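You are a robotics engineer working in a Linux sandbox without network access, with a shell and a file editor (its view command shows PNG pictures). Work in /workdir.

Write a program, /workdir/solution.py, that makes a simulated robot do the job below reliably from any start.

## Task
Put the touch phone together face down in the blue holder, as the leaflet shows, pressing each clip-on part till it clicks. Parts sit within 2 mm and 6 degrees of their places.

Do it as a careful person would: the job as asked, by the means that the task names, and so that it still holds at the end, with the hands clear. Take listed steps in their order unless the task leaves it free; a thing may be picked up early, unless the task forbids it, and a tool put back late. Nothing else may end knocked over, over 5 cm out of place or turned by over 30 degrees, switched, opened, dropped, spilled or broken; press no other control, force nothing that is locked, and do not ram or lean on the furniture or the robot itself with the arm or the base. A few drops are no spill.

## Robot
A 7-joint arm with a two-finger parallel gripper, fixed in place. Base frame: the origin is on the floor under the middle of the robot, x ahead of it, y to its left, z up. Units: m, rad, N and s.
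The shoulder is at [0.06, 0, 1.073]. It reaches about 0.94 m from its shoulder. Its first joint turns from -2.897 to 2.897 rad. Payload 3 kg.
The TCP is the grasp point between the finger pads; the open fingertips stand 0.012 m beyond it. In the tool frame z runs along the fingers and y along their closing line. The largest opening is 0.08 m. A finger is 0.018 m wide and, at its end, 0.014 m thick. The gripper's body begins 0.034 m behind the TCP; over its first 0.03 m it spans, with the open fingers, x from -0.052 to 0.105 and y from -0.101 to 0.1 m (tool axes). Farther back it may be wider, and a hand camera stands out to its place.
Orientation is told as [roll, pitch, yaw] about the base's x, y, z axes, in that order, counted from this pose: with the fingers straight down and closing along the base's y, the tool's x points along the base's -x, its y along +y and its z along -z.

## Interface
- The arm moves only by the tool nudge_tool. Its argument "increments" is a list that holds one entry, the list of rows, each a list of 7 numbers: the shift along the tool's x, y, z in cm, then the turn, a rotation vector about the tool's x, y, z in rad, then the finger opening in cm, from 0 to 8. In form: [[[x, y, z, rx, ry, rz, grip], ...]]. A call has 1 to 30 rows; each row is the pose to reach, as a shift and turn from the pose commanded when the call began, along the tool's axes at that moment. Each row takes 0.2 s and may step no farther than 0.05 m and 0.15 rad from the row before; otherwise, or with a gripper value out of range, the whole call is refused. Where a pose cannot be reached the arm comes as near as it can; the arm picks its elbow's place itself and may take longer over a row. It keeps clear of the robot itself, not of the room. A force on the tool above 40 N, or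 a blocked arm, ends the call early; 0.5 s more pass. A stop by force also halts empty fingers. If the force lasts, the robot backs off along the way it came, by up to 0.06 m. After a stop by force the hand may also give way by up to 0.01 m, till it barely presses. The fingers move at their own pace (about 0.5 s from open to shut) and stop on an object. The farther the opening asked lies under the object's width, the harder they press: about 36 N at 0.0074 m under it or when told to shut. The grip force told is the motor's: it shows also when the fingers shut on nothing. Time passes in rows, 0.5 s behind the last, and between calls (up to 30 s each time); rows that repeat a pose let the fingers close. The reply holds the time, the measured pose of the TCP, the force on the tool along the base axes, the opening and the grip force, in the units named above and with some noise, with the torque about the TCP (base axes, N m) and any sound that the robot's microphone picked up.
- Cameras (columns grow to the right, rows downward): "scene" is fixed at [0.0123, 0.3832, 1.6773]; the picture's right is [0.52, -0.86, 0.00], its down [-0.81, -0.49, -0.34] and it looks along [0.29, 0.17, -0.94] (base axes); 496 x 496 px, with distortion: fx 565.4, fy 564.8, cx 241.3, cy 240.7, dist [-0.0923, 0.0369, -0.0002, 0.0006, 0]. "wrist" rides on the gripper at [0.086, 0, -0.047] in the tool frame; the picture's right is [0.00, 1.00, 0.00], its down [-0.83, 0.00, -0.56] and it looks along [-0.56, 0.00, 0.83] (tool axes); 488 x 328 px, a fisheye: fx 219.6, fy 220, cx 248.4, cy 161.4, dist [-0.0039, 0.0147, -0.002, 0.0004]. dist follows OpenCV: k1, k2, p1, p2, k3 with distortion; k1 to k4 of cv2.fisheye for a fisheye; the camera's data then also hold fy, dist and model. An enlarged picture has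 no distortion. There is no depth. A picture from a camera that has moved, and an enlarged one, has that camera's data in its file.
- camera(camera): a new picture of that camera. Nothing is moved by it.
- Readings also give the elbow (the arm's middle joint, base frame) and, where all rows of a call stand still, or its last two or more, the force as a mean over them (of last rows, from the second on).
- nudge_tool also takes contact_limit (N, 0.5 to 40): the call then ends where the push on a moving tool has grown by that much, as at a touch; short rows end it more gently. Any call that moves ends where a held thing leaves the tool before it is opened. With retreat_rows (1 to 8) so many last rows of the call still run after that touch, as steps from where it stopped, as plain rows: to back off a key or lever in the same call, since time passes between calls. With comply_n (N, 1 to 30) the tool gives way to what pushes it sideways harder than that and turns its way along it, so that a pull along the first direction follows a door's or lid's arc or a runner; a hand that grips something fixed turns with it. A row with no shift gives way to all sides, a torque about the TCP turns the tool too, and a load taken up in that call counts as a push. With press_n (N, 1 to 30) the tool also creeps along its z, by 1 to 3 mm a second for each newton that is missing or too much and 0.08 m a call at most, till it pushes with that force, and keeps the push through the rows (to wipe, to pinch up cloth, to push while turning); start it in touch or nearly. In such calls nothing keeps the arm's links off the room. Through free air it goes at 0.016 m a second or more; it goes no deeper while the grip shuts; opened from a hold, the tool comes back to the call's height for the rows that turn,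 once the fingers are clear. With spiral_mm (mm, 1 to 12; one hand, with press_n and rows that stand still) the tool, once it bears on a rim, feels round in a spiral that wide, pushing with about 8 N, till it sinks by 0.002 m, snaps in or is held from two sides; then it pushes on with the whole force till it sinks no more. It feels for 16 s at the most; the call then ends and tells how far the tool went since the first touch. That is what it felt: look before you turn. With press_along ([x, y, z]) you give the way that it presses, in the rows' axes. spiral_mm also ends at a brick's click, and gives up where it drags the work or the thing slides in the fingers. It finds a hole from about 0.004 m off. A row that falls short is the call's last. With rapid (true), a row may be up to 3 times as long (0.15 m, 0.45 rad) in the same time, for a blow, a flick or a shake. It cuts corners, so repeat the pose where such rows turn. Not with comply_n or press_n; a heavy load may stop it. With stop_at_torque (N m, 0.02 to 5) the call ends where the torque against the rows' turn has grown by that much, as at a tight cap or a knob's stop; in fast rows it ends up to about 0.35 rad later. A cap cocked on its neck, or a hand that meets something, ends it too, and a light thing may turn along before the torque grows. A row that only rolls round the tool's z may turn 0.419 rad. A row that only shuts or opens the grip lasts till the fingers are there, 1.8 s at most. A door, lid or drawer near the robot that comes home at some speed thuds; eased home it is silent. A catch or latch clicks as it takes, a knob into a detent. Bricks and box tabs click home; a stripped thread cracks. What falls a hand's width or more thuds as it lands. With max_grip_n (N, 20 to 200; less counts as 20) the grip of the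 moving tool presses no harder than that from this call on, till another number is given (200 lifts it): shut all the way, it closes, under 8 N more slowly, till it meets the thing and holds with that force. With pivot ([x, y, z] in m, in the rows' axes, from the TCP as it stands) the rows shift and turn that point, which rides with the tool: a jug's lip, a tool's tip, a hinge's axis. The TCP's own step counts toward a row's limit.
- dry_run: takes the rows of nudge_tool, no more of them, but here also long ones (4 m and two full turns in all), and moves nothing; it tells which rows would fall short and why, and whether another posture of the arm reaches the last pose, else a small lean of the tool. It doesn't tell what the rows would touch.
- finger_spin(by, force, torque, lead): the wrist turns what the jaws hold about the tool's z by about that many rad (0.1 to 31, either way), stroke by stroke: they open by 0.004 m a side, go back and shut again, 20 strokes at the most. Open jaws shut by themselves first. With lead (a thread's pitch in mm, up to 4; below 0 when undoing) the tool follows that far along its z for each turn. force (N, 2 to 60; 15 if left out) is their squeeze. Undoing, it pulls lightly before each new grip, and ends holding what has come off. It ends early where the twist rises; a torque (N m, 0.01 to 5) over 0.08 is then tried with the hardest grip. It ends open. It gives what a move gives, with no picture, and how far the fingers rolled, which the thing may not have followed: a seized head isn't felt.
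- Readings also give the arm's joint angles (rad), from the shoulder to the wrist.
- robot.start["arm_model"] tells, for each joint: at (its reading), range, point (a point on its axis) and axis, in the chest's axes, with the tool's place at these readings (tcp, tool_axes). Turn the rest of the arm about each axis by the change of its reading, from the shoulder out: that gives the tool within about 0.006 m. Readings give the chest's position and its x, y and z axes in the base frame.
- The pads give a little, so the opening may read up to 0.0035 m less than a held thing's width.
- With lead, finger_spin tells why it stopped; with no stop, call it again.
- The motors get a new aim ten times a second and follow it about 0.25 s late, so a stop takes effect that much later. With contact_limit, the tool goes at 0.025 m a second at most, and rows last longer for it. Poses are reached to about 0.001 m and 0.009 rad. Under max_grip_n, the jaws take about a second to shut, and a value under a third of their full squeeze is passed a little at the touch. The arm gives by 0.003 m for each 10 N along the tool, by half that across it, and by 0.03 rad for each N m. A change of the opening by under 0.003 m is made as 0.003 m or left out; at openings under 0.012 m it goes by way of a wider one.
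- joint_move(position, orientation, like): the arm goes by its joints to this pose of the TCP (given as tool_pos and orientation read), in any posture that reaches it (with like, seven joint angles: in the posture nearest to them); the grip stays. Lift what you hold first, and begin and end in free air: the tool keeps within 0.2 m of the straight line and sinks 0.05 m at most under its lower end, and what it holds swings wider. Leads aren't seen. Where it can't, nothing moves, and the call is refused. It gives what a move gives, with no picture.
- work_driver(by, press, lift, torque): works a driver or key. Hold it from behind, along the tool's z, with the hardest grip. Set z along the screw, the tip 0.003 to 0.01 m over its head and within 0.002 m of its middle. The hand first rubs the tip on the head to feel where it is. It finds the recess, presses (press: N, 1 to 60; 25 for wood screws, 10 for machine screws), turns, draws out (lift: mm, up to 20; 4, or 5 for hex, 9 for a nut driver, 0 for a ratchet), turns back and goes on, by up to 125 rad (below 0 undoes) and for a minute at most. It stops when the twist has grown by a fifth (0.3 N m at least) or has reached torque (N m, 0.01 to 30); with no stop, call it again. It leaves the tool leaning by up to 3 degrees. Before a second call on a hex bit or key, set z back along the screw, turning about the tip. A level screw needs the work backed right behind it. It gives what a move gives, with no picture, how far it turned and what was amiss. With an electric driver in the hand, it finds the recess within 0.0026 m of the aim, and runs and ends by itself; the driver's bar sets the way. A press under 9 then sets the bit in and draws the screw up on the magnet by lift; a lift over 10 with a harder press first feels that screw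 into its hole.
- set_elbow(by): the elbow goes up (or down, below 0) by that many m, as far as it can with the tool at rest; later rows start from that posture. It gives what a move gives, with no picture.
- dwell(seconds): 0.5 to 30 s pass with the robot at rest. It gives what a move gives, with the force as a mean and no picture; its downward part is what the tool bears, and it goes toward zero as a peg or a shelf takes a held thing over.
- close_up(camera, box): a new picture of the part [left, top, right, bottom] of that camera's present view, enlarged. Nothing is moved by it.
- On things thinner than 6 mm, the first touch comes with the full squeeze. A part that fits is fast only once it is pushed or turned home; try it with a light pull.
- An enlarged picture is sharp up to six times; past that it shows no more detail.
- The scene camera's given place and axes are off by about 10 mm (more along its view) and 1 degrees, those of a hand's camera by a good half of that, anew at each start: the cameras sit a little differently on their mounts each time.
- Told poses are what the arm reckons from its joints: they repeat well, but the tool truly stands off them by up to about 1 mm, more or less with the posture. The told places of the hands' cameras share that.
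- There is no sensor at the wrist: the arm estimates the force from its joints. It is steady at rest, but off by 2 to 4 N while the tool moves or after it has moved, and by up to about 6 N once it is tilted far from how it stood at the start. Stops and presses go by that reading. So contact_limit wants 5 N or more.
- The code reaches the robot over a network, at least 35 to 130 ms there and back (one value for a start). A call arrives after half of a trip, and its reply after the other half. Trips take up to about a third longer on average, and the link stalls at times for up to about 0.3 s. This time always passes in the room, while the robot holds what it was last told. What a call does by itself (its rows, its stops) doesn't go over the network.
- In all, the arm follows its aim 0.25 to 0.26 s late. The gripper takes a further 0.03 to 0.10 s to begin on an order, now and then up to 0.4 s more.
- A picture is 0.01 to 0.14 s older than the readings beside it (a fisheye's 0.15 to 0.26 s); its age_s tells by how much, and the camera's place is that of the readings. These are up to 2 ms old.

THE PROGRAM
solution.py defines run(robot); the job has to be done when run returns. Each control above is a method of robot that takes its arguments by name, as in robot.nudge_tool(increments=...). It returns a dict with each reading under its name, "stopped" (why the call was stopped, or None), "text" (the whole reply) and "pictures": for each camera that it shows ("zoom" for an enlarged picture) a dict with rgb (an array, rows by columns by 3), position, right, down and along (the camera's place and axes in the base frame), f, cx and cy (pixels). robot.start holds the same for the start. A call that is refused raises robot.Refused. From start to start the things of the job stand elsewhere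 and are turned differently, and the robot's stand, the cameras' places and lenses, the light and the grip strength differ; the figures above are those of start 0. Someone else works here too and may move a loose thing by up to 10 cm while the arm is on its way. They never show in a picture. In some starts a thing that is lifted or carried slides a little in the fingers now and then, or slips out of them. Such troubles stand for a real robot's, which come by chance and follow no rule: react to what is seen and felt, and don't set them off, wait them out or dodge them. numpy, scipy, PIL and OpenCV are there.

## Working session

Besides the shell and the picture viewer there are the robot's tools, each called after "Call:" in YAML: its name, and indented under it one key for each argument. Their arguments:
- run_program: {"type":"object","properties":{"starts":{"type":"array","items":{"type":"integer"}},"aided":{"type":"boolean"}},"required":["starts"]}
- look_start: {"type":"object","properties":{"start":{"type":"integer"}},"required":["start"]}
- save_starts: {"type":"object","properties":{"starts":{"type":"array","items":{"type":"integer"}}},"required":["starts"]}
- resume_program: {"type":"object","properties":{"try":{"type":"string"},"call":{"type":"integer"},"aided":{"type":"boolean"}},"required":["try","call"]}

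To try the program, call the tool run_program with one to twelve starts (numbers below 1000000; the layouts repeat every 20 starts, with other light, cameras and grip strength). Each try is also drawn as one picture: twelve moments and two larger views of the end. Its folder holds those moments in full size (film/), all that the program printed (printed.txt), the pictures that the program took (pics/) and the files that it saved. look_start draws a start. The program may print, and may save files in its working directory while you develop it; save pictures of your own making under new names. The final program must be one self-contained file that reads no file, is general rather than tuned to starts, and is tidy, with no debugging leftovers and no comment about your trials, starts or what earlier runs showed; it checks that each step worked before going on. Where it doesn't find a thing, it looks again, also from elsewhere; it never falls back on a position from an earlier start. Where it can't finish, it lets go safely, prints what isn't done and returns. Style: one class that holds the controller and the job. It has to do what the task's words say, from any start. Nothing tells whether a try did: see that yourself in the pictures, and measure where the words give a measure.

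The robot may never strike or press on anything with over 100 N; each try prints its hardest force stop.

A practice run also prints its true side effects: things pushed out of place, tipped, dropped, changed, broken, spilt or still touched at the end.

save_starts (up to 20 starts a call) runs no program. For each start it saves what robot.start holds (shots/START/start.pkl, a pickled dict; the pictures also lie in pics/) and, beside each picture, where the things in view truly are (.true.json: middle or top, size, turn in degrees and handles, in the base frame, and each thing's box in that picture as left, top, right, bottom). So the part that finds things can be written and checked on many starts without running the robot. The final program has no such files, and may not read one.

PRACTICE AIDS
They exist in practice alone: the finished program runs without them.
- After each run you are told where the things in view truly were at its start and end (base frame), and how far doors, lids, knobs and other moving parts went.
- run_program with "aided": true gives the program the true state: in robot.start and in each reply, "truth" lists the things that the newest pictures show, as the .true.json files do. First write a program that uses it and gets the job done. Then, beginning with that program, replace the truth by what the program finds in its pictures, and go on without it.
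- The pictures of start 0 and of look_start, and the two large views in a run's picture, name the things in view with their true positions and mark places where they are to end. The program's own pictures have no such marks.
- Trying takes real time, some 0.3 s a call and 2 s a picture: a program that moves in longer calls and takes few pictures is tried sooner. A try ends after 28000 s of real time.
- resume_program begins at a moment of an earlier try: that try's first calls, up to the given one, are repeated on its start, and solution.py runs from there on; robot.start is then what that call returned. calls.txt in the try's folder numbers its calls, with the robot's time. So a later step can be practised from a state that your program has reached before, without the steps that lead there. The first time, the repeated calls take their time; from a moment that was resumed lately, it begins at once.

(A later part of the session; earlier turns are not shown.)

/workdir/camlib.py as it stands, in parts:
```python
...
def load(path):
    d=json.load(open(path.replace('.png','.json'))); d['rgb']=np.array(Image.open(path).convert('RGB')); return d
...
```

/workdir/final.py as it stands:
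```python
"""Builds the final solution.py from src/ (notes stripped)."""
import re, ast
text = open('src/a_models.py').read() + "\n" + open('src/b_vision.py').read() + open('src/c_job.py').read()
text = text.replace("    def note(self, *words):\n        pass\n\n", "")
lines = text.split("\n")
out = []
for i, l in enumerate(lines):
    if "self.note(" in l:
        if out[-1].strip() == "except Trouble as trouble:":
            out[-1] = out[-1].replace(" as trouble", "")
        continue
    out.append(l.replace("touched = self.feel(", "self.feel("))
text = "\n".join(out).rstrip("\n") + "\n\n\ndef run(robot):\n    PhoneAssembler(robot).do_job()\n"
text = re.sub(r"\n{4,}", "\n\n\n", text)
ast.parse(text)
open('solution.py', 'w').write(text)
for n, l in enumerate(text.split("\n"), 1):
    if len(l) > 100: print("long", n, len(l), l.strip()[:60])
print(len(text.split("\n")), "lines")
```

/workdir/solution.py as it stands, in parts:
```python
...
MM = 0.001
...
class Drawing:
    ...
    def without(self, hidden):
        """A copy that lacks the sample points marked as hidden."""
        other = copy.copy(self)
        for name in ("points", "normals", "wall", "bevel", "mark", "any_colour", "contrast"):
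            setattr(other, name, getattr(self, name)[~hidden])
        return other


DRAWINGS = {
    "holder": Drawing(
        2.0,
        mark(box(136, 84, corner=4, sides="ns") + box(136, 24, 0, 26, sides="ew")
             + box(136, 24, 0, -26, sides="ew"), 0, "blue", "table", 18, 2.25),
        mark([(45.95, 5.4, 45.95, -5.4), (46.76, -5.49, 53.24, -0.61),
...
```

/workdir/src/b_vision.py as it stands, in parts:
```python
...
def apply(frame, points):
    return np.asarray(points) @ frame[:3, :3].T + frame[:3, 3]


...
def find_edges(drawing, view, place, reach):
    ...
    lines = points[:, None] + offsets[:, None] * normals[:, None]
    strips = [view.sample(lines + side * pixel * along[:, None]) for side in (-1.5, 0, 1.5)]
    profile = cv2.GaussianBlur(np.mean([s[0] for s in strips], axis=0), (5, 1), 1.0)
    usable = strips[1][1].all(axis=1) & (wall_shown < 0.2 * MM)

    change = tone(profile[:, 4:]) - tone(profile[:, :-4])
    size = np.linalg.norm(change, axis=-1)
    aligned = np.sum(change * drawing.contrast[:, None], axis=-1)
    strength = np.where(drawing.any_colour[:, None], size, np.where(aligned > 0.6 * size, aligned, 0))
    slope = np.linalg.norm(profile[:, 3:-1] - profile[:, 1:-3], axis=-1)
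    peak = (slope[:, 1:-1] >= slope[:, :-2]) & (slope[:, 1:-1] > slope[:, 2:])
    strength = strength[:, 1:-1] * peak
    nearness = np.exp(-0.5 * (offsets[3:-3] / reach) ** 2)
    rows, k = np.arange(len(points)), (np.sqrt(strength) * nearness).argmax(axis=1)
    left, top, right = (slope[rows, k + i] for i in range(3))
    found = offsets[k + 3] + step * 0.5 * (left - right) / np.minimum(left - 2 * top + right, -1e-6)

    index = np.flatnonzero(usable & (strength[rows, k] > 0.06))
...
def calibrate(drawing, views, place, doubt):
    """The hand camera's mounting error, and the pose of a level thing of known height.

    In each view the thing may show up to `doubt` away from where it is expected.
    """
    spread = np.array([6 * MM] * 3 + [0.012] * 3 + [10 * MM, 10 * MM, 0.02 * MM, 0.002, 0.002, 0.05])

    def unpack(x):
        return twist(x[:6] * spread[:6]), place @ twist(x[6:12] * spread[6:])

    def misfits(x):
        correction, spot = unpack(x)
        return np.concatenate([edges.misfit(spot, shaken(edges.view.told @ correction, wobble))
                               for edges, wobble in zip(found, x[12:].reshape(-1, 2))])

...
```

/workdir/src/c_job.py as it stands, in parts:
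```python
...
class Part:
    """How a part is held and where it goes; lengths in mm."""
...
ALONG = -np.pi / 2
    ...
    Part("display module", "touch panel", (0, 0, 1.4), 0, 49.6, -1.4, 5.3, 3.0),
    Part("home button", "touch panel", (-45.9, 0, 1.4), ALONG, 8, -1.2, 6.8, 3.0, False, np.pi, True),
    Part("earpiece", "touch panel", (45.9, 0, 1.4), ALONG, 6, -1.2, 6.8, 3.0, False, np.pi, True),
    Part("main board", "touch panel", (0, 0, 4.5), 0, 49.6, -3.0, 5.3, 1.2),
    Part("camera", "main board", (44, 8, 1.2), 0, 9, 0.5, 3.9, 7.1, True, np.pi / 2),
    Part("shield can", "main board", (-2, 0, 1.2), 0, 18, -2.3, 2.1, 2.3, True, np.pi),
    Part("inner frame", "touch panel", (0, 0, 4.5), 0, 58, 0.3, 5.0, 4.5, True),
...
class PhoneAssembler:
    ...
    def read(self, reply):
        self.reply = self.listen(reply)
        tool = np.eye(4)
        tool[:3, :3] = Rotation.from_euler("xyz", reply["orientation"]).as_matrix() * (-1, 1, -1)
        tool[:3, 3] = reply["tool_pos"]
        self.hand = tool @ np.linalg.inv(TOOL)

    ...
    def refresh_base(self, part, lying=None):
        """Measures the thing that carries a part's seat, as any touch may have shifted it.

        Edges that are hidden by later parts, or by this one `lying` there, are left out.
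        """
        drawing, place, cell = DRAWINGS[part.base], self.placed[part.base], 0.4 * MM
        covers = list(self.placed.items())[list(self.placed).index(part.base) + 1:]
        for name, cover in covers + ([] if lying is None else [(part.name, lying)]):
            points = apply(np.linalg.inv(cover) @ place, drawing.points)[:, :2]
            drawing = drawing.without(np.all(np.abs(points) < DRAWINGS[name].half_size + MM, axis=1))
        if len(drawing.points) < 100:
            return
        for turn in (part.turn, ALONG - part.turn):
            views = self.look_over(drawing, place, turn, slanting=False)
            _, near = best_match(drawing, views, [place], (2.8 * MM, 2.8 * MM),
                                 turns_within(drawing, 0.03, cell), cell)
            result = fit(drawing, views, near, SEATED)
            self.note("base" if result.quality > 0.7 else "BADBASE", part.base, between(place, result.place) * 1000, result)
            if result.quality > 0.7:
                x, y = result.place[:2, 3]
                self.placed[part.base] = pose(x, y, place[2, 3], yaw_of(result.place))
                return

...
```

```bash
cd /workdir && python3 - <<'E'
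s=open('src/b_vision.py').read()
s=s.replace("""    strength = np.where(drawing.any_colour[:, None], size, np.where(aligned > 0.6 * size, aligned, 0))
""","""    strength = np.where(drawing.any_colour[:, None], size, aligned * (aligned > 0.6 * size))
""")
s=s.replace("""    spread = np.array([6 * MM] * 3 + [0.012] * 3 + [10 * MM, 10 * MM, 0.02 * MM, 0.002, 0.002, 0.05])
""","""    spread = np.array([6 * MM, 6 * MM, 6 * MM, 0.012, 0.012, 0.012,
                       10 * MM, 10 * MM, 0.02 * MM, 0.002, 0.002, 0.05])
""")
open('src/b_vision.py','w').write(s)
s=open('src/c_job.py').read()
s=s.replace("""    Part("home button", "touch panel", (-45.9, 0, 1.4), ALONG, 8, -1.2, 6.8, 3.0, False, np.pi, True),
    Part("earpiece", "touch panel", (45.9, 0, 1.4), ALONG, 6, -1.2, 6.8, 3.0, False, np.pi, True),
""","""    Part("home button", "touch panel", (-45.9, 0, 1.4), ALONG, 8, -1.2, 6.8, 3.0,
         period=np.pi, sunken=True),
    Part("earpiece", "touch panel", (45.9, 0, 1.4), ALONG, 6, -1.2, 6.8, 3.0,
         period=np.pi, sunken=True),
""")
s=s.replace("7.1, True, np.pi / 2)","7.1, clips=True, period=np.pi / 2)").replace("2.3, True, np.pi)","2.3, clips=True, period=np.pi)")
import re
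s=re.sub(r"(\d), True\),\n", r"\1, clips=True),\n", s)
s=s.replace("""            points = apply(np.linalg.inv(cover) @ place, drawing.points)[:, :2]
            drawing = drawing.without(np.all(np.abs(points) < DRAWINGS[name].half_size + MM, axis=1))
""","""            offsets = np.abs(apply(np.linalg.inv(cover) @ place, drawing.points)[:, :2])
            drawing = drawing.without(np.all(offsets < DRAWINGS[name].half_size + MM, axis=1))
""")
open('src/c_job.py','w').write(s)
E
python3 final.py; sed -n '/^PARTS/,/^]/p' solution.py; grep -n "trouble\b" solution.py; grep -n -B2 -A3 "^def pose" solution.py
```

```text
1291 lines
PARTS = [
    Part("touch panel", "holder", (0, 0, 0), 0, 58, -0.5, 0.9, 4.5, hollow=3.1),
    Part("display module", "touch panel", (0, 0, 1.4), 0, 49.6, -1.4, 5.3, 3.0),
    Part("home button", "touch panel", (-45.9, 0, 1.4), ALONG, 8, -1.2, 6.8, 3.0,
         period=np.pi, sunken=True),
    Part("earpiece", "touch panel", (45.9, 0, 1.4), ALONG, 6, -1.2, 6.8, 3.0,
         period=np.pi, sunken=True),
    Part("main board", "touch panel", (0, 0, 4.5), 0, 49.6, -3.0, 5.3, 1.2),
    Part("camera", "main board", (44, 8, 1.2), 0, 9, 0.5, 3.9, 7.1, clips=True, period=np.pi / 2),
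    Part("shield can", "main board", (-2, 0, 1.2), 0, 18, -2.3, 2.1, 2.3, clips=True, period=np.pi),
    Part("inner frame", "touch panel", (0, 0, 4.5), 0, 58, 0.3, 5.0, 4.5, clips=True),
    Part("coin motor", "inner frame", (43.9, -13, 4.5), ALONG, 10, -1.0, 7.8, 3.3, period=0.01),
    Part("ringer", "inner frame", (-45.9, 0, 4.5), ALONG, 10, -0.5, 6.8, 3.8, period=np.pi),
    Part("memory card", "inner frame", (24, 15, 6.1), 0, 11, -3.1, 8.0, 1.1, clips=True),
    Part("sim card", "inner frame", (24, -11, 6.1), 0, 25, -3.2, 8.0, 0.85, clips=True),
    Part("battery", "inner frame", (-12, 0, 4.5), 0, 37.6, 0.0, 6.8, 4.7, clips=True),
    Part("back cover", "inner frame", (0, 0, 5.5), 0, 58, 0.3, 6.0, 5.3, clips=True),
]
1283:            except (Trouble, self.robot.Refused) as trouble:
1284:                print(f"Stopped: {trouble}.")
192-
193-
194:def pose(x=0.0, y=0.0, z=0.0, yaw=0.0):
195-    c, s = np.cos(yaw), np.sin(yaw)
196-    return np.array([[c, -s, 0, x], [s, c, 0, y], [0, 0, 1, z], [0, 0, 0, 1.0]])
197-
```

Call:
run_program:
  starts: [100,101,102,103,104,105,106,107,108,109]

```text
start 100: the program ran to its end; ended at 876 s after 543 calls; force stops 0; side effects: none; picture: runs/038_start100/film.png
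truly, at the start (base frame, m): touch panel middle [0.132, 0.695, 0.76], turned -45.0 degrees; white display module middle [0.192, 0.754, 0.757], turned -45.0 degrees; earpiece middle [0.194, 0.607, 0.757], turned -45.0 degrees; home button middle [0.228, 0.573, 0.757], turned -45.0 degrees; main board middle [0.248, 0.811, 0.757], turned -45.0 degrees; ringer middle [0.226, 0.639, 0.758], turned -45.0 degrees; coin motor middle [0.26, 0.605, 0.758], turned -45.0 degrees; shield can middle [0.262, 0.54, 0.757], turned -45.0 degrees; square camera middle [0.296, 0.506, 0.76], turned -45.0 degrees; inner frame middle [0.384, 0.443, 0.759], turned -45.0 degrees; yellow sim card middle [0.293, 0.571, 0.756], turned -45.0 degrees; memory card middle [0.327, 0.537, 0.756], turned -45.0 degrees; teal battery middle [0.443, 0.503, 0.758], turned -45.0 degrees; rose gold cover middle [0.501, 0.561, 0.759], turned -45.0 degrees; green charging lead middle [0.56, 0.298, 0.742]; frame rest middle [0.443, 0.503, 0.75], turned -45.0 degrees
truly, at the end (base frame, m): touch panel middle [0.35, 0.662, 0.762], turned -45.0 degrees; inner frame middle [0.35, 0.662, 0.766], turned -45.0 degrees; rose gold cover middle [0.35, 0.662, 0.771], turned -45.0 degrees; small parts rest middle [0.261, 0.572, 0.748], turned -45.0 degrees; panel rest middle [0.192, 0.755, 0.748], turned -45.0 degrees; frame rest middle [0.445, 0.502, 0.75], turned -45.0 degrees; leaflet middle [0.479, 0.79, 0.873], turned -45.0 degrees; green wide plug middle [0.605, 0.38, 0.744], turned -45.0 degrees; green charging lead middle [0.56, 0.298, 0.742]
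The phone is put together.

start 101: the program ran to its end; ended at 935 s after 581 calls; force stops 0; side effects: none; picture: runs/038_start101/film.png
truly, at the start (base frame, m): touch panel middle [0.585, 0.348, 0.76], turned -90.0 degrees; white display module middle [0.669, 0.348, 0.757], turned -90.0 degrees; earpiece middle [0.554, 0.234, 0.757], turned -89.0 degrees; home button middle [0.554, 0.186, 0.757], turned -89.0 degrees; main board middle [0.749, 0.348, 0.757], turned -90.0 degrees; ringer middle [0.598, 0.234, 0.758], turned -89.0 degrees; coin motor middle [0.598, 0.186, 0.758], turned -89.0 degrees; shield can middle [0.555, 0.138, 0.757], turned -89.0 degrees; square camera middle [0.556, 0.09, 0.76], turned -89.0 degrees; inner frame middle [0.567, -0.038, 0.759], turned -89.0 degrees; yellow sim card middle [0.599, 0.138, 0.756], turned -89.0 degrees; memory card middle [0.6, 0.09, 0.756], turned -89.0 degrees; teal battery middle [0.651, -0.038, 0.758], turned -89.0 degrees; rose gold cover middle [0.733, -0.037, 0.759], turned -89.0 degrees
truly, at the end (base frame, m): touch panel middle [0.716, 0.17, 0.762], turned -90.0 degrees; inner frame middle [0.716, 0.17, 0.766], turned -90.0 degrees; rose gold cover middle [0.716, 0.17, 0.771], turned -90.0 degrees; small parts rest middle [0.577, 0.162, 0.748], turned -89.0 degrees; panel rest middle [0.669, 0.348, 0.748], turned -90.0 degrees; frame rest middle [0.651, -0.037, 0.75], turned -89.0 degrees; leaflet middle [0.9, 0.154, 0.873], turned -90.0 degrees; green wide plug middle [0.696, -0.209, 0.744], turned -90.0 degrees; green charging lead middle [0.607, -0.235, 0.742]
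The phone is put together.

start 102: the program ran to its end; ended at 872 s after 549 calls; force stops 0; side effects: none; picture: runs/038_start102/film.png
truly, at the start (base frame, m): touch panel middle [0.238, 0.66, 0.76], turned -45.0 degrees; white display module middle [0.298, 0.719, 0.757], turned -45.0 degrees; earpiece middle [0.322, 0.561, 0.757], turned -42.0 degrees; home button middle [0.358, 0.529, 0.757], turned -42.0 degrees; main board middle [0.354, 0.776, 0.757], turned -45.0 degrees; ringer middle [0.352, 0.594, 0.758], turned -42.0 degrees; coin motor middle [0.387, 0.562, 0.758], turned -42.0 degrees; shield can middle [0.394, 0.497, 0.757], turned -42.0 degrees; square camera middle [0.43, 0.465, 0.76], turned -42.0 degrees; inner frame middle [0.506, 0.374, 0.759], turned -52.0 degrees; yellow sim card middle [0.423, 0.53, 0.756], turned -42.0 degrees; memory card middle [0.459, 0.498, 0.756], turned -42.0 degrees; teal battery middle [0.573, 0.425, 0.758], turned -52.0 degrees; rose gold cover middle [0.638, 0.475, 0.759], turned -52.0 degrees; green charging lead middle [0.666, 0.263, 0.742]; red charging lead middle [0.744, 0.185, 0.742]
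truly, at the end (base frame, m): touch panel middle [0.457, 0.626, 0.762], turned -45.0 degrees; inner frame middle [0.457, 0.626, 0.766], turned -45.0 degrees; rose gold cover middle [0.457, 0.626, 0.771], turned -45.0 degrees; small parts rest middle [0.391, 0.529, 0.748], turned -42.0 degrees; panel rest middle [0.298, 0.719, 0.748], turned -45.0 degrees; frame rest middle [0.573, 0.425, 0.75], turned -52.0 degrees; leaflet middle [0.585, 0.755, 0.873], turned -45.0 degrees; green wide plug middle [0.711, 0.345, 0.744], turned -45.0 degrees; green charging lead middle [0.666, 0.263, 0.742]
The phone is put together.

start 103: the program ran to its end; ended at 916 s after 572 calls; force stops 0; side effects: none; picture: runs/038_start103/film.png
truly, at the start (base frame, m): touch panel middle [0.026, 0.73, 0.76], turned -45.0 degrees; white display module middle [0.086, 0.79, 0.757], turned -45.0 degrees; earpiece middle [0.088, 0.643, 0.757], turned -45.0 degrees; home button middle [0.122, 0.609, 0.757], turned -45.0 degrees; main board middle [0.142, 0.846, 0.757], turned -45.0 degrees; ringer middle [0.12, 0.674, 0.758], turned -45.0 degrees; coin motor middle [0.153, 0.64, 0.758], turned -45.0 degrees; shield can middle [0.156, 0.575, 0.757], turned -45.0 degrees; square camera middle [0.19, 0.541, 0.76], turned -45.0 degrees; inner frame middle [0.278, 0.479, 0.759], turned -45.0 degrees; yellow sim card middle [0.187, 0.606, 0.756], turned -45.0 degrees; memory card middle [0.221, 0.572, 0.756], turned -45.0 degrees; teal battery middle [0.337, 0.538, 0.758], turned -45.0 degrees; rose gold cover middle [0.395, 0.596, 0.759], turned -45.0 degrees; small parts rest middle [0.155, 0.607, 0.748], turned -45.0 degrees
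truly, at the end (base frame, m): touch panel middle [0.244, 0.697, 0.762], turned -45.0 degrees; inner frame middle [0.244, 0.697, 0.766], turned -45.0 degrees; rose gold cover middle [0.244, 0.697, 0.771], turned -45.0 degrees; small parts rest middle [0.155, 0.607, 0.748], turned -45.0 degrees; frame rest middle [0.337, 0.538, 0.75], turned -45.0 degrees; panel rest middle [0.087, 0.79, 0.748], turned -45.0 degrees; leaflet middle [0.373, 0.826, 0.873], turned -45.0 degrees
The phone is put together.

start 104: the program ran to its end; ended at 888 s after 551 calls; force stops 0; side effects: none; picture: runs/038_start104/film.png
truly, at the start (base frame, m): touch panel middle [0.168, 0.66, 0.76], turned -45.0 degrees; white display module middle [0.227, 0.719, 0.757], turned -45.0 degrees; earpiece middle [0.23, 0.572, 0.757], turned -45.0 degrees; home button middle [0.264, 0.538, 0.757], turned -45.0 degrees; main board middle [0.284, 0.776, 0.757], turned -45.0 degrees; ringer middle [0.261, 0.603, 0.758], turned -45.0 degrees; coin motor middle [0.295, 0.569, 0.758], turned -45.0 degrees; shield can middle [0.298, 0.504, 0.757], turned -45.0 degrees; square camera middle [0.332, 0.47, 0.76], turned -45.0 degrees; inner frame middle [0.419, 0.408, 0.759], turned -45.0 degrees; yellow sim card middle [0.329, 0.535, 0.756], turned -45.0 degrees; memory card middle [0.363, 0.501, 0.756], turned -45.0 degrees; teal battery middle [0.479, 0.467, 0.758], turned -45.0 degrees; rose gold cover middle [0.537, 0.525, 0.759], turned -45.0 degrees; small parts rest middle [0.296, 0.537, 0.748], turned -45.0 degrees; panel rest middle [0.227, 0.719, 0.748], turned -45.0 degrees
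truly, at the end (base frame, m): touch panel middle [0.386, 0.627, 0.762], turned -45.0 degrees; inner frame middle [0.386, 0.627, 0.766], turned -45.0 degrees; rose gold cover middle [0.386, 0.627, 0.771], turned -45.0 degrees; small parts rest middle [0.296, 0.537, 0.748], turned -45.0 degrees; frame rest middle [0.479, 0.466, 0.75], turned -45.0 degrees; panel rest middle [0.226, 0.718, 0.748], turned -45.0 degrees; leaflet middle [0.515, 0.755, 0.873], turned -45.0 degrees; green wide plug middle [0.64, 0.345, 0.744], turned -45.0 degrees; green charging lead middle [0.595, 0.263, 0.742]
The phone is put together.

start 105: the program ran to its end; ended at 934 s after 591 calls; force stops 1, the hardest at 40 N; side effects: none; picture: runs/038_start105/film.png
truly, at the start (base frame, m): touch panel middle [0.026, 0.73, 0.76], turned -45.0 degrees; white display module middle [0.086, 0.79, 0.757], turned -45.0 degrees; earpiece middle [0.088, 0.643, 0.757], turned -45.0 degrees; home button middle [0.122, 0.609, 0.757], turned -45.0 degrees; main board middle [0.142, 0.846, 0.757], turned -45.0 degrees; ringer middle [0.12, 0.674, 0.758], turned -45.0 degrees; coin motor middle [0.153, 0.64, 0.758], turned -45.0 degrees; shield can middle [0.156, 0.575, 0.757], turned -45.0 degrees; square camera middle [0.19, 0.541, 0.76], turned -45.0 degrees; inner frame middle [0.278, 0.465, 0.759], turned -43.0 degrees; yellow sim card middle [0.187, 0.606, 0.756], turned -45.0 degrees; memory card middle [0.221, 0.572, 0.756], turned -45.0 degrees; teal battery middle [0.335, 0.527, 0.758], turned -43.0 degrees; rose gold cover middle [0.391, 0.587, 0.759], turned -43.0 degrees; small parts rest middle [0.155, 0.607, 0.748], turned -45.0 degrees; panel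 rest middle [0.086, 0.79, 0.748], turned -45.0 degrees
truly, at the end (base frame, m): touch panel middle [0.245, 0.697, 0.762], turned -45.0 degrees; inner frame middle [0.245, 0.697, 0.766], turned -45.0 degrees; rose gold cover middle [0.245, 0.697, 0.771], turned -45.0 degrees; small parts rest middle [0.155, 0.607, 0.748], turned -45.0 degrees; panel rest middle [0.086, 0.791, 0.748], turned -45.0 degrees; frame rest middle [0.335, 0.527, 0.75], turned -42.0 degrees; leaflet middle [0.373, 0.826, 0.873], turned -45.0 degrees; green charging lead middle [0.454, 0.334, 0.742]
The phone is put together.

start 106: the program ran to its end; ended at 810 s after 510 calls; force stops 0; side effects: none; picture: runs/038_start106/film.png
truly, at the start (base frame, m): touch panel middle [0.168, 0.66, 0.76], turned -45.0 degrees; white display module middle [0.227, 0.719, 0.757], turned -45.0 degrees; earpiece middle [0.233, 0.537, 0.757], turned -39.0 degrees; home button middle [0.271, 0.507, 0.757], turned -39.0 degrees; main board middle [0.284, 0.776, 0.757], turned -45.0 degrees; ringer middle [0.261, 0.571, 0.758], turned -39.0 degrees; shield can middle [0.308, 0.477, 0.757], turned -39.0 degrees; inner frame middle [0.427, 0.363, 0.759], turned -44.0 degrees; yellow sim card middle [0.335, 0.511, 0.756], turned -39.0 degrees; memory card middle [0.373, 0.481, 0.756], turned -39.0 degrees; teal battery middle [0.486, 0.423, 0.758], turned -44.0 degrees; rose gold cover middle [0.543, 0.482, 0.759], turned -44.0 degrees
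truly, at the end (base frame, m): touch panel middle [0.386, 0.626, 0.762], turned -45.0 degrees; inner frame middle [0.386, 0.626, 0.766], turned -45.0 degrees; rose gold cover middle [0.386, 0.626, 0.771], turned -45.0 degrees; small parts rest middle [0.303, 0.509, 0.748], turned -39.0 degrees; panel rest middle [0.229, 0.719, 0.748], turned -45.0 degrees; frame rest middle [0.486, 0.423, 0.75], turned -44.0 degrees; leaflet middle [0.515, 0.755, 0.873], turned -45.0 degrees; green wide plug middle [0.64, 0.345, 0.744], turned -45.0 degrees; green charging lead middle [0.595, 0.263, 0.742]
The phone is put together.

start 107: the program ran to its end; ended at 912 s after 573 calls; force stops 0; side effects: none; picture: runs/038_start107/film.png
truly, at the start (base frame, m): touch panel middle [0.005, 0.715, 0.76], turned -45.0 degrees; white display module middle [0.064, 0.774, 0.757], turned -45.0 degrees; earpiece middle [0.111, 0.652, 0.757], turned -51.0 degrees; home button middle [0.141, 0.615, 0.757], turned -51.0 degrees; main board middle [0.121, 0.83, 0.757], turned -45.0 degrees; ringer middle [0.145, 0.68, 0.758], turned -51.0 degrees; coin motor middle [0.175, 0.643, 0.758], turned -51.0 degrees; shield can middle [0.171, 0.578, 0.757], turned -51.0 degrees; square camera middle [0.202, 0.541, 0.76], turned -51.0 degrees; inner frame middle [0.291, 0.447, 0.759], turned -42.0 degrees; yellow sim card middle [0.205, 0.606, 0.756], turned -51.0 degrees; memory card middle [0.236, 0.568, 0.756], turned -51.0 degrees; teal battery middle [0.347, 0.51, 0.758], turned -42.0 degrees; rose gold cover middle [0.402, 0.571, 0.759], turned -42.0 degrees; frame rest middle [0.347, 0.51, 0.75], turned -42.0 degrees; green wide plug middle [0.499, 0.415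, 0.744], turned -45.0 degrees
truly, at the end (base frame, m): touch panel middle [0.244, 0.697, 0.762], turned -45.0 degrees; inner frame middle [0.244, 0.697, 0.766], turned -45.0 degrees; rose gold cover middle [0.244, 0.697, 0.771], turned -45.0 degrees; small parts rest middle [0.173, 0.61, 0.748], turned -51.0 degrees; panel rest middle [0.065, 0.774, 0.748], turned -46.0 degrees; frame rest middle [0.347, 0.51, 0.75], turned -42.0 degrees; leaflet middle [0.373, 0.826, 0.873], turned -45.0 degrees; green wide plug middle [0.499, 0.415, 0.744], turned -45.0 degrees; green charging lead middle [0.454, 0.334, 0.742]
The phone is put together.

start 108: the program ran to its end; ended at 938 s after 592 calls; force stops 0; side effects: none; picture: runs/038_start108/film.png
truly, at the start (base frame, m): touch panel middle [0.132, 0.695, 0.76], turned -45.0 degrees; white display module middle [0.192, 0.754, 0.757], turned -45.0 degrees; earpiece middle [0.207, 0.607, 0.757], turned -49.0 degrees; home button middle [0.238, 0.57, 0.757], turned -49.0 degrees; main board middle [0.248, 0.811, 0.757], turned -45.0 degrees; ringer middle [0.24, 0.635, 0.758], turned -49.0 degrees; coin motor middle [0.271, 0.599, 0.758], turned -49.0 degrees; shield can middle [0.269, 0.534, 0.757], turned -49.0 degrees; square camera middle [0.3, 0.497, 0.76], turned -49.0 degrees; inner frame middle [0.402, 0.401, 0.759], turned -46.0 degrees; yellow sim card middle [0.303, 0.563, 0.756], turned -49.0 degrees; memory card middle [0.334, 0.526, 0.756], turned -49.0 degrees; teal battery middle [0.462, 0.459, 0.758], turned -46.0 degrees; rose gold cover middle [0.521, 0.517, 0.759], turned -46.0 degrees; green charging lead middle [0.56, 0.298, 0.742]; frame rest middle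 [0.462, 0.459, 0.75], turned -46.0 degrees
truly, at the end (base frame, m): touch panel middle [0.351, 0.661, 0.762], turned -45.0 degrees; inner frame middle [0.351, 0.661, 0.766], turned -45.0 degrees; rose gold cover middle [0.35, 0.661, 0.771], turned -45.0 degrees; small parts rest middle [0.27, 0.566, 0.748], turned -49.0 degrees; panel rest middle [0.192, 0.754, 0.748], turned -45.0 degrees; frame rest middle [0.462, 0.459, 0.75], turned -46.0 degrees; leaflet middle [0.479, 0.79, 0.873], turned -45.0 degrees; green wide plug middle [0.605, 0.38, 0.744], turned -45.0 degrees; green charging lead middle [0.56, 0.298, 0.742]
The phone is put together.

start 109: the program ran to its end; ended at 933 s after 583 calls; force stops 0; side effects: none; picture: runs/038_start109/film.png
truly, at the start (base frame, m): touch panel middle [0.097, 0.73, 0.76], turned -45.0 degrees; white display module middle [0.156, 0.79, 0.757], turned -45.0 degrees; earpiece middle [0.157, 0.609, 0.757], turned -44.0 degrees; home button middle [0.192, 0.576, 0.757], turned -44.0 degrees; main board middle [0.213, 0.846, 0.757], turned -45.0 degrees; ringer middle [0.187, 0.641, 0.758], turned -44.0 degrees; coin motor middle [0.222, 0.607, 0.758], turned -44.0 degrees; shield can middle [0.226, 0.542, 0.757], turned -44.0 degrees; square camera middle [0.261, 0.509, 0.76], turned -44.0 degrees; inner frame middle [0.367, 0.46, 0.759], turned -45.0 degrees; yellow sim card middle [0.257, 0.574, 0.756], turned -44.0 degrees; memory card middle [0.291, 0.541, 0.756], turned -44.0 degrees; teal battery middle [0.426, 0.52, 0.758], turned -45.0 degrees; rose gold cover middle [0.484, 0.578, 0.759], turned -45.0 degrees; small parts rest middle [0.224, 0.575, 0.748], turned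 -44.0 degrees; frame rest middle [0.426, 0.52, 0.75], turned -45.0 degrees
truly, at the end (base frame, m): touch panel middle [0.315, 0.697, 0.762], turned -45.0 degrees; inner frame middle [0.315, 0.697, 0.766], turned -45.0 degrees; rose gold cover middle [0.315, 0.697, 0.771], turned -45.0 degrees; small parts rest middle [0.224, 0.575, 0.748], turned -44.0 degrees; panel rest middle [0.157, 0.791, 0.748], turned -45.0 degrees; frame rest middle [0.427, 0.52, 0.75], turned -45.0 degrees; leaflet middle [0.444, 0.826, 0.873], turned -45.0 degrees; green wide plug middle [0.57, 0.415, 0.744], turned -45.0 degrees; green charging lead middle [0.525, 0.334, 0.742]
The phone is put together.
```

```bash
cd /workdir && cp solution.py src/final_v11.py; ls runs/038_start105 runs/038_start105/film; ls runs/038_start105/pics | head -8; ls runs/038_start105/pics | wc -l; head -5 runs/038_start105/calls.txt | cut -c1-250; grep -n -i "stop" runs/038_start105/calls.txt | grep -v -i "contact" | head | cut -c1-250
```

```text
runs/038_start105:
calls.txt
film
film.png
pics
printed.txt
solution.py

runs/038_start105/film:
00_0s.png
01_42s.png
02_82s.png
03_117s.png
04_166s.png
05_235s.png
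06_292s.png
07_407s.png
08_561s.png
09_692s.png
10_810s.png
11_934s.png
000_scene.json
000_scene.png
000_wrist.json
000_wrist.png
004_zoom.json
004_zoom.png
007_zoom.json
007_zoom.png
362
1 4.7 s joint_move
2 7.9 s nudge_tool
3 8.2 s close_up
4 14.1 s nudge_tool
5 14.4 s close_up
```

View /workdir/runs/038_start105/film.png

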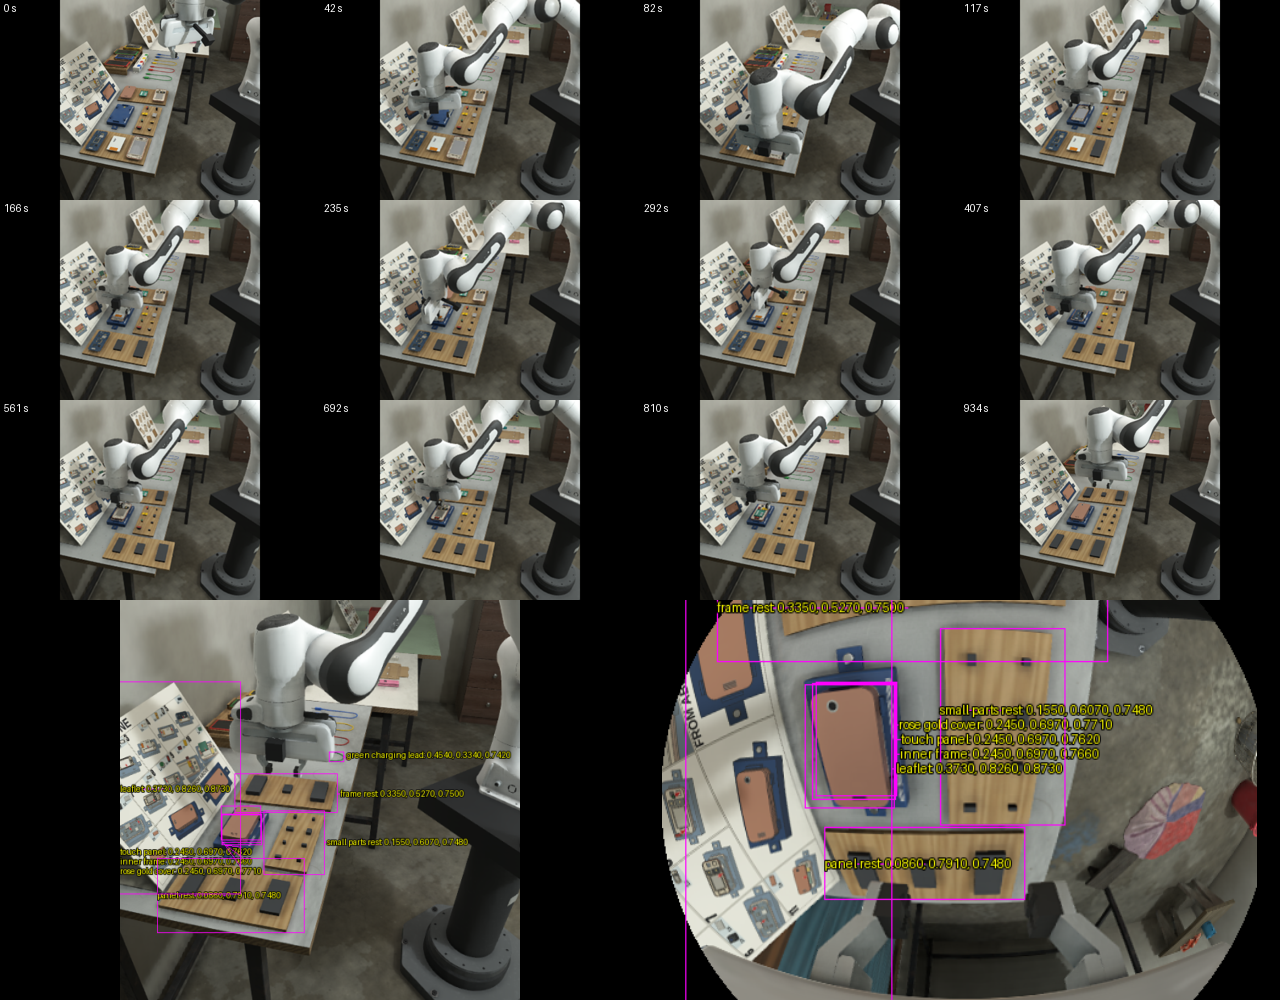

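```bash
cd /workdir && cat runs/038_start105/pics/004_zoom.json | head -c 600; echo; cat > t38.py <<'E'
"""Layer sheet of a final-form run: views of the holder just before board, frame and cover."""
import sys, glob, json, numpy as np, cv2
run = sys.argv[1]; only = sys.argv[2:]
rows = []
for d in sorted(glob.glob(f"runs/{run}_start*")):
    if only and d.split("start")[1] not in only: continue
    pics = []
    for j in sorted(glob.glob(d + "/pics/*_zoom.json"), key=lambda s: int(s.split("/")[-1].split("_")[0])):
        c = json.load(open(j)); p, a = np.array(c["position"]), np.array(c["along"])
        t = (0.763 - p[2]) / a[2]
        pics.append((j[:-5] + ".png", (p + a * t)[:2], t * c["cx"] / c["f"], p))
    holder = pics[1][1]
    near = [np.linalg.norm(s - holder) < 0.05 and 0.04 < r < 0.06 and 0.085 < p[2] - 0.763 for _, s, r, p in pics]
    pairs, i = [], 12
    while i < len(pics) - 1:
        if near[i] and near[i + 1] and 0.045 < np.linalg.norm(pics[i][1] - pics[i + 1][1]) < 0.065:
            pairs.append(i); i += 2
        else: i += 1
    print(d, len(pics), pairs)
    rows.append((d, pics, pairs))
import pickle; pickle.dump(rows, open("/tmp/rows.pkl", "wb"))
E
python3 t38.py 038
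```

```text
{"position": [0.1991, 0.6771, 0.966], "right": [-0.7208, 0.6931, -0.0033], "down": [0.5728, 0.5983, 0.5602], "along": [0.3903, 0.4019, -0.8284], "f": 387.0, "cx": 240.6, "cy": 399.8, "age_s": 0.16}
runs/038_start100 163 []
runs/038_start101 183 []
runs/038_start102 162 []
runs/038_start103 175 []
runs/038_start104 163 []
runs/038_start105 179 []
runs/038_start106 153 []
runs/038_start107 179 []
runs/038_start108 182 []
runs/038_start109 173 []
```

```bash
cd /workdir && cat > t38.py <<'E'
"""Layer sheet of a final-form run: views of the holder just before board, frame and cover."""
import sys, glob, json, numpy as np, cv2
from PIL import Image
run = sys.argv[1]; only = sys.argv[2:]
rows = []
for d in sorted(glob.glob(f"runs/{run}_start*")):
    if only and d.split("start")[1] not in only: continue
    pics = []
    for j in sorted(glob.glob(d + "/pics/*_zoom.json"), key=lambda s: int(s.split("/")[-1].split("_")[0])):
        c = json.load(open(j)); p = np.array(c["position"]); w, h = Image.open(j[:-5] + ".png").size
        a = np.array(c["along"]) + np.array(c["right"]) * (w / 2 - c["cx"]) / c["f"] + np.array(c["down"]) * (h / 2 - c["cy"]) / c["f"]
        t = (0.763 - p[2]) / a[2]
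        pics.append((j[:-5] + ".png", (p + a * t)[:2], t * w / 2 / c["f"], p))
    holder = pics[1][1]
    near = [np.linalg.norm(s - holder) < 0.06 and 0.035 < r < 0.07 and 0.095 < p[2] - 0.763 for _, s, r, p in pics]
    pairs, i = [], 12
    while i < len(pics) - 1:
        if near[i] and near[i + 1] and 0.04 < np.linalg.norm(pics[i][1] - pics[i + 1][1]) < 0.07:
            pairs.append(i); i += 2
        else: i += 1
    print(d, len(pics), len(pairs), pairs)
    rows.append((d, pics, pairs))
import pickle; pickle.dump(rows, open("/tmp/rows.pkl", "wb"))
E
python3 t38.py 038
```

```text
runs/038_start100 163 18 [12, 25, 28, 36, 46, 55, 68, 71, 85, 93, 100, 103, 111, 120, 128, 136, 144, 156]
runs/038_start101 183 18 [12, 25, 28, 36, 45, 55, 73, 77, 103, 111, 118, 122, 132, 140, 148, 156, 164, 176]
runs/038_start102 162 17 [24, 27, 35, 44, 53, 65, 69, 83, 91, 99, 102, 110, 118, 126, 134, 143, 155]
runs/038_start103 175 17 [24, 27, 39, 54, 63, 77, 80, 94, 102, 109, 112, 120, 128, 137, 146, 154, 167]
runs/038_start104 163 18 [13, 26, 29, 37, 46, 55, 67, 70, 84, 92, 99, 102, 110, 118, 127, 135, 144, 156]
runs/038_start105 179 19 [12, 26, 29, 41, 56, 65, 82, 85, 99, 107, 113, 116, 119, 127, 136, 144, 152, 160, 172]
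runs/038_start106 153 17 [25, 28, 36, 45, 54, 66, 69, 83, 91, 98, 101, 109, 117, 125, 133, 141, 148]
runs/038_start107 179 17 [24, 27, 35, 44, 53, 66, 69, 83, 91, 98, 101, 109, 117, 125, 133, 141, 154]
runs/038_start108 182 19 [13, 27, 30, 38, 47, 56, 69, 72, 98, 107, 114, 117, 125, 134, 142, 150, 158, 162, 175]
runs/038_start109 173 18 [12, 25, 28, 41, 56, 65, 77, 81, 95, 103, 110, 113, 121, 129, 137, 146, 154, 166]
```

```bash
cd /workdir && python3 - <<'E'
s=open('t38.py').read()
s=s.replace('    print(d, len(pics), len(pairs), pairs)\n','').replace('import pickle; pickle.dump(rows, open("/tmp/rows.pkl", "wb"))\n','''tiles = []
for d, pics, pairs in rows:
    doubles = [k for k in range(len(pairs) - 1) if pairs[k + 1] - pairs[k] <= 4 and (k == 0 or pairs[k] - pairs[k - 1] > 4) and pairs[k] > 50]
    ks = [doubles[0] - 1, doubles[1] - 1, len(pairs) - 2] if len(doubles) > 1 else [len(pairs) - 1] * 3
    cells = []
    for k in ks:
        a, b = pics[pairs[k]], pics[pairs[k] + 1]
        mid, u = (a[1] + b[1]) / 2, (b[1] - a[1]) / np.linalg.norm(b[1] - a[1]); v = np.array([-u[1], u[0]])
        X, Y = np.meshgrid(np.arange(-0.064, 0.064, 0.0004), np.arange(0.036, -0.036, -0.0004))
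        P = np.dstack([mid + X[..., None] * u + Y[..., None] * v, np.full(X.shape, 0.764 + 0.004 * (k == ks[2]))])
        out = []
        for q in (a, b):
            c = json.load(open(q[0][:-4] + ".json")); L = (P - c["position"]) @ np.array([c["right"], c["down"], c["along"]]).T
            out.append(cv2.remap(cv2.imread(q[0]), (L[..., :2] / L[..., 2:] * c["f"] + (c["cx"], c["cy"])).astype(np.float32), None, cv2.INTER_AREA))
        cells.append(np.where((X < 0)[..., None], out[0], out[1]))
    t = np.ascontiguousarray(np.hstack(cells)); cv2.putText(t, d.split("start")[1], (2, 14), 0, 0.5, (255, 0, 255), 2); tiles.append(t)
if len(tiles) % 2: tiles.append(tiles[0] * 0)
cv2.imwrite("pics/o.png", np.vstack([np.hstack(tiles[i:i + 2]) for i in range(0, len(tiles), 2)]))
''')
open('t38.py','w').write(s)
E
python3 t38.py 038
```

```text
(no output)
```

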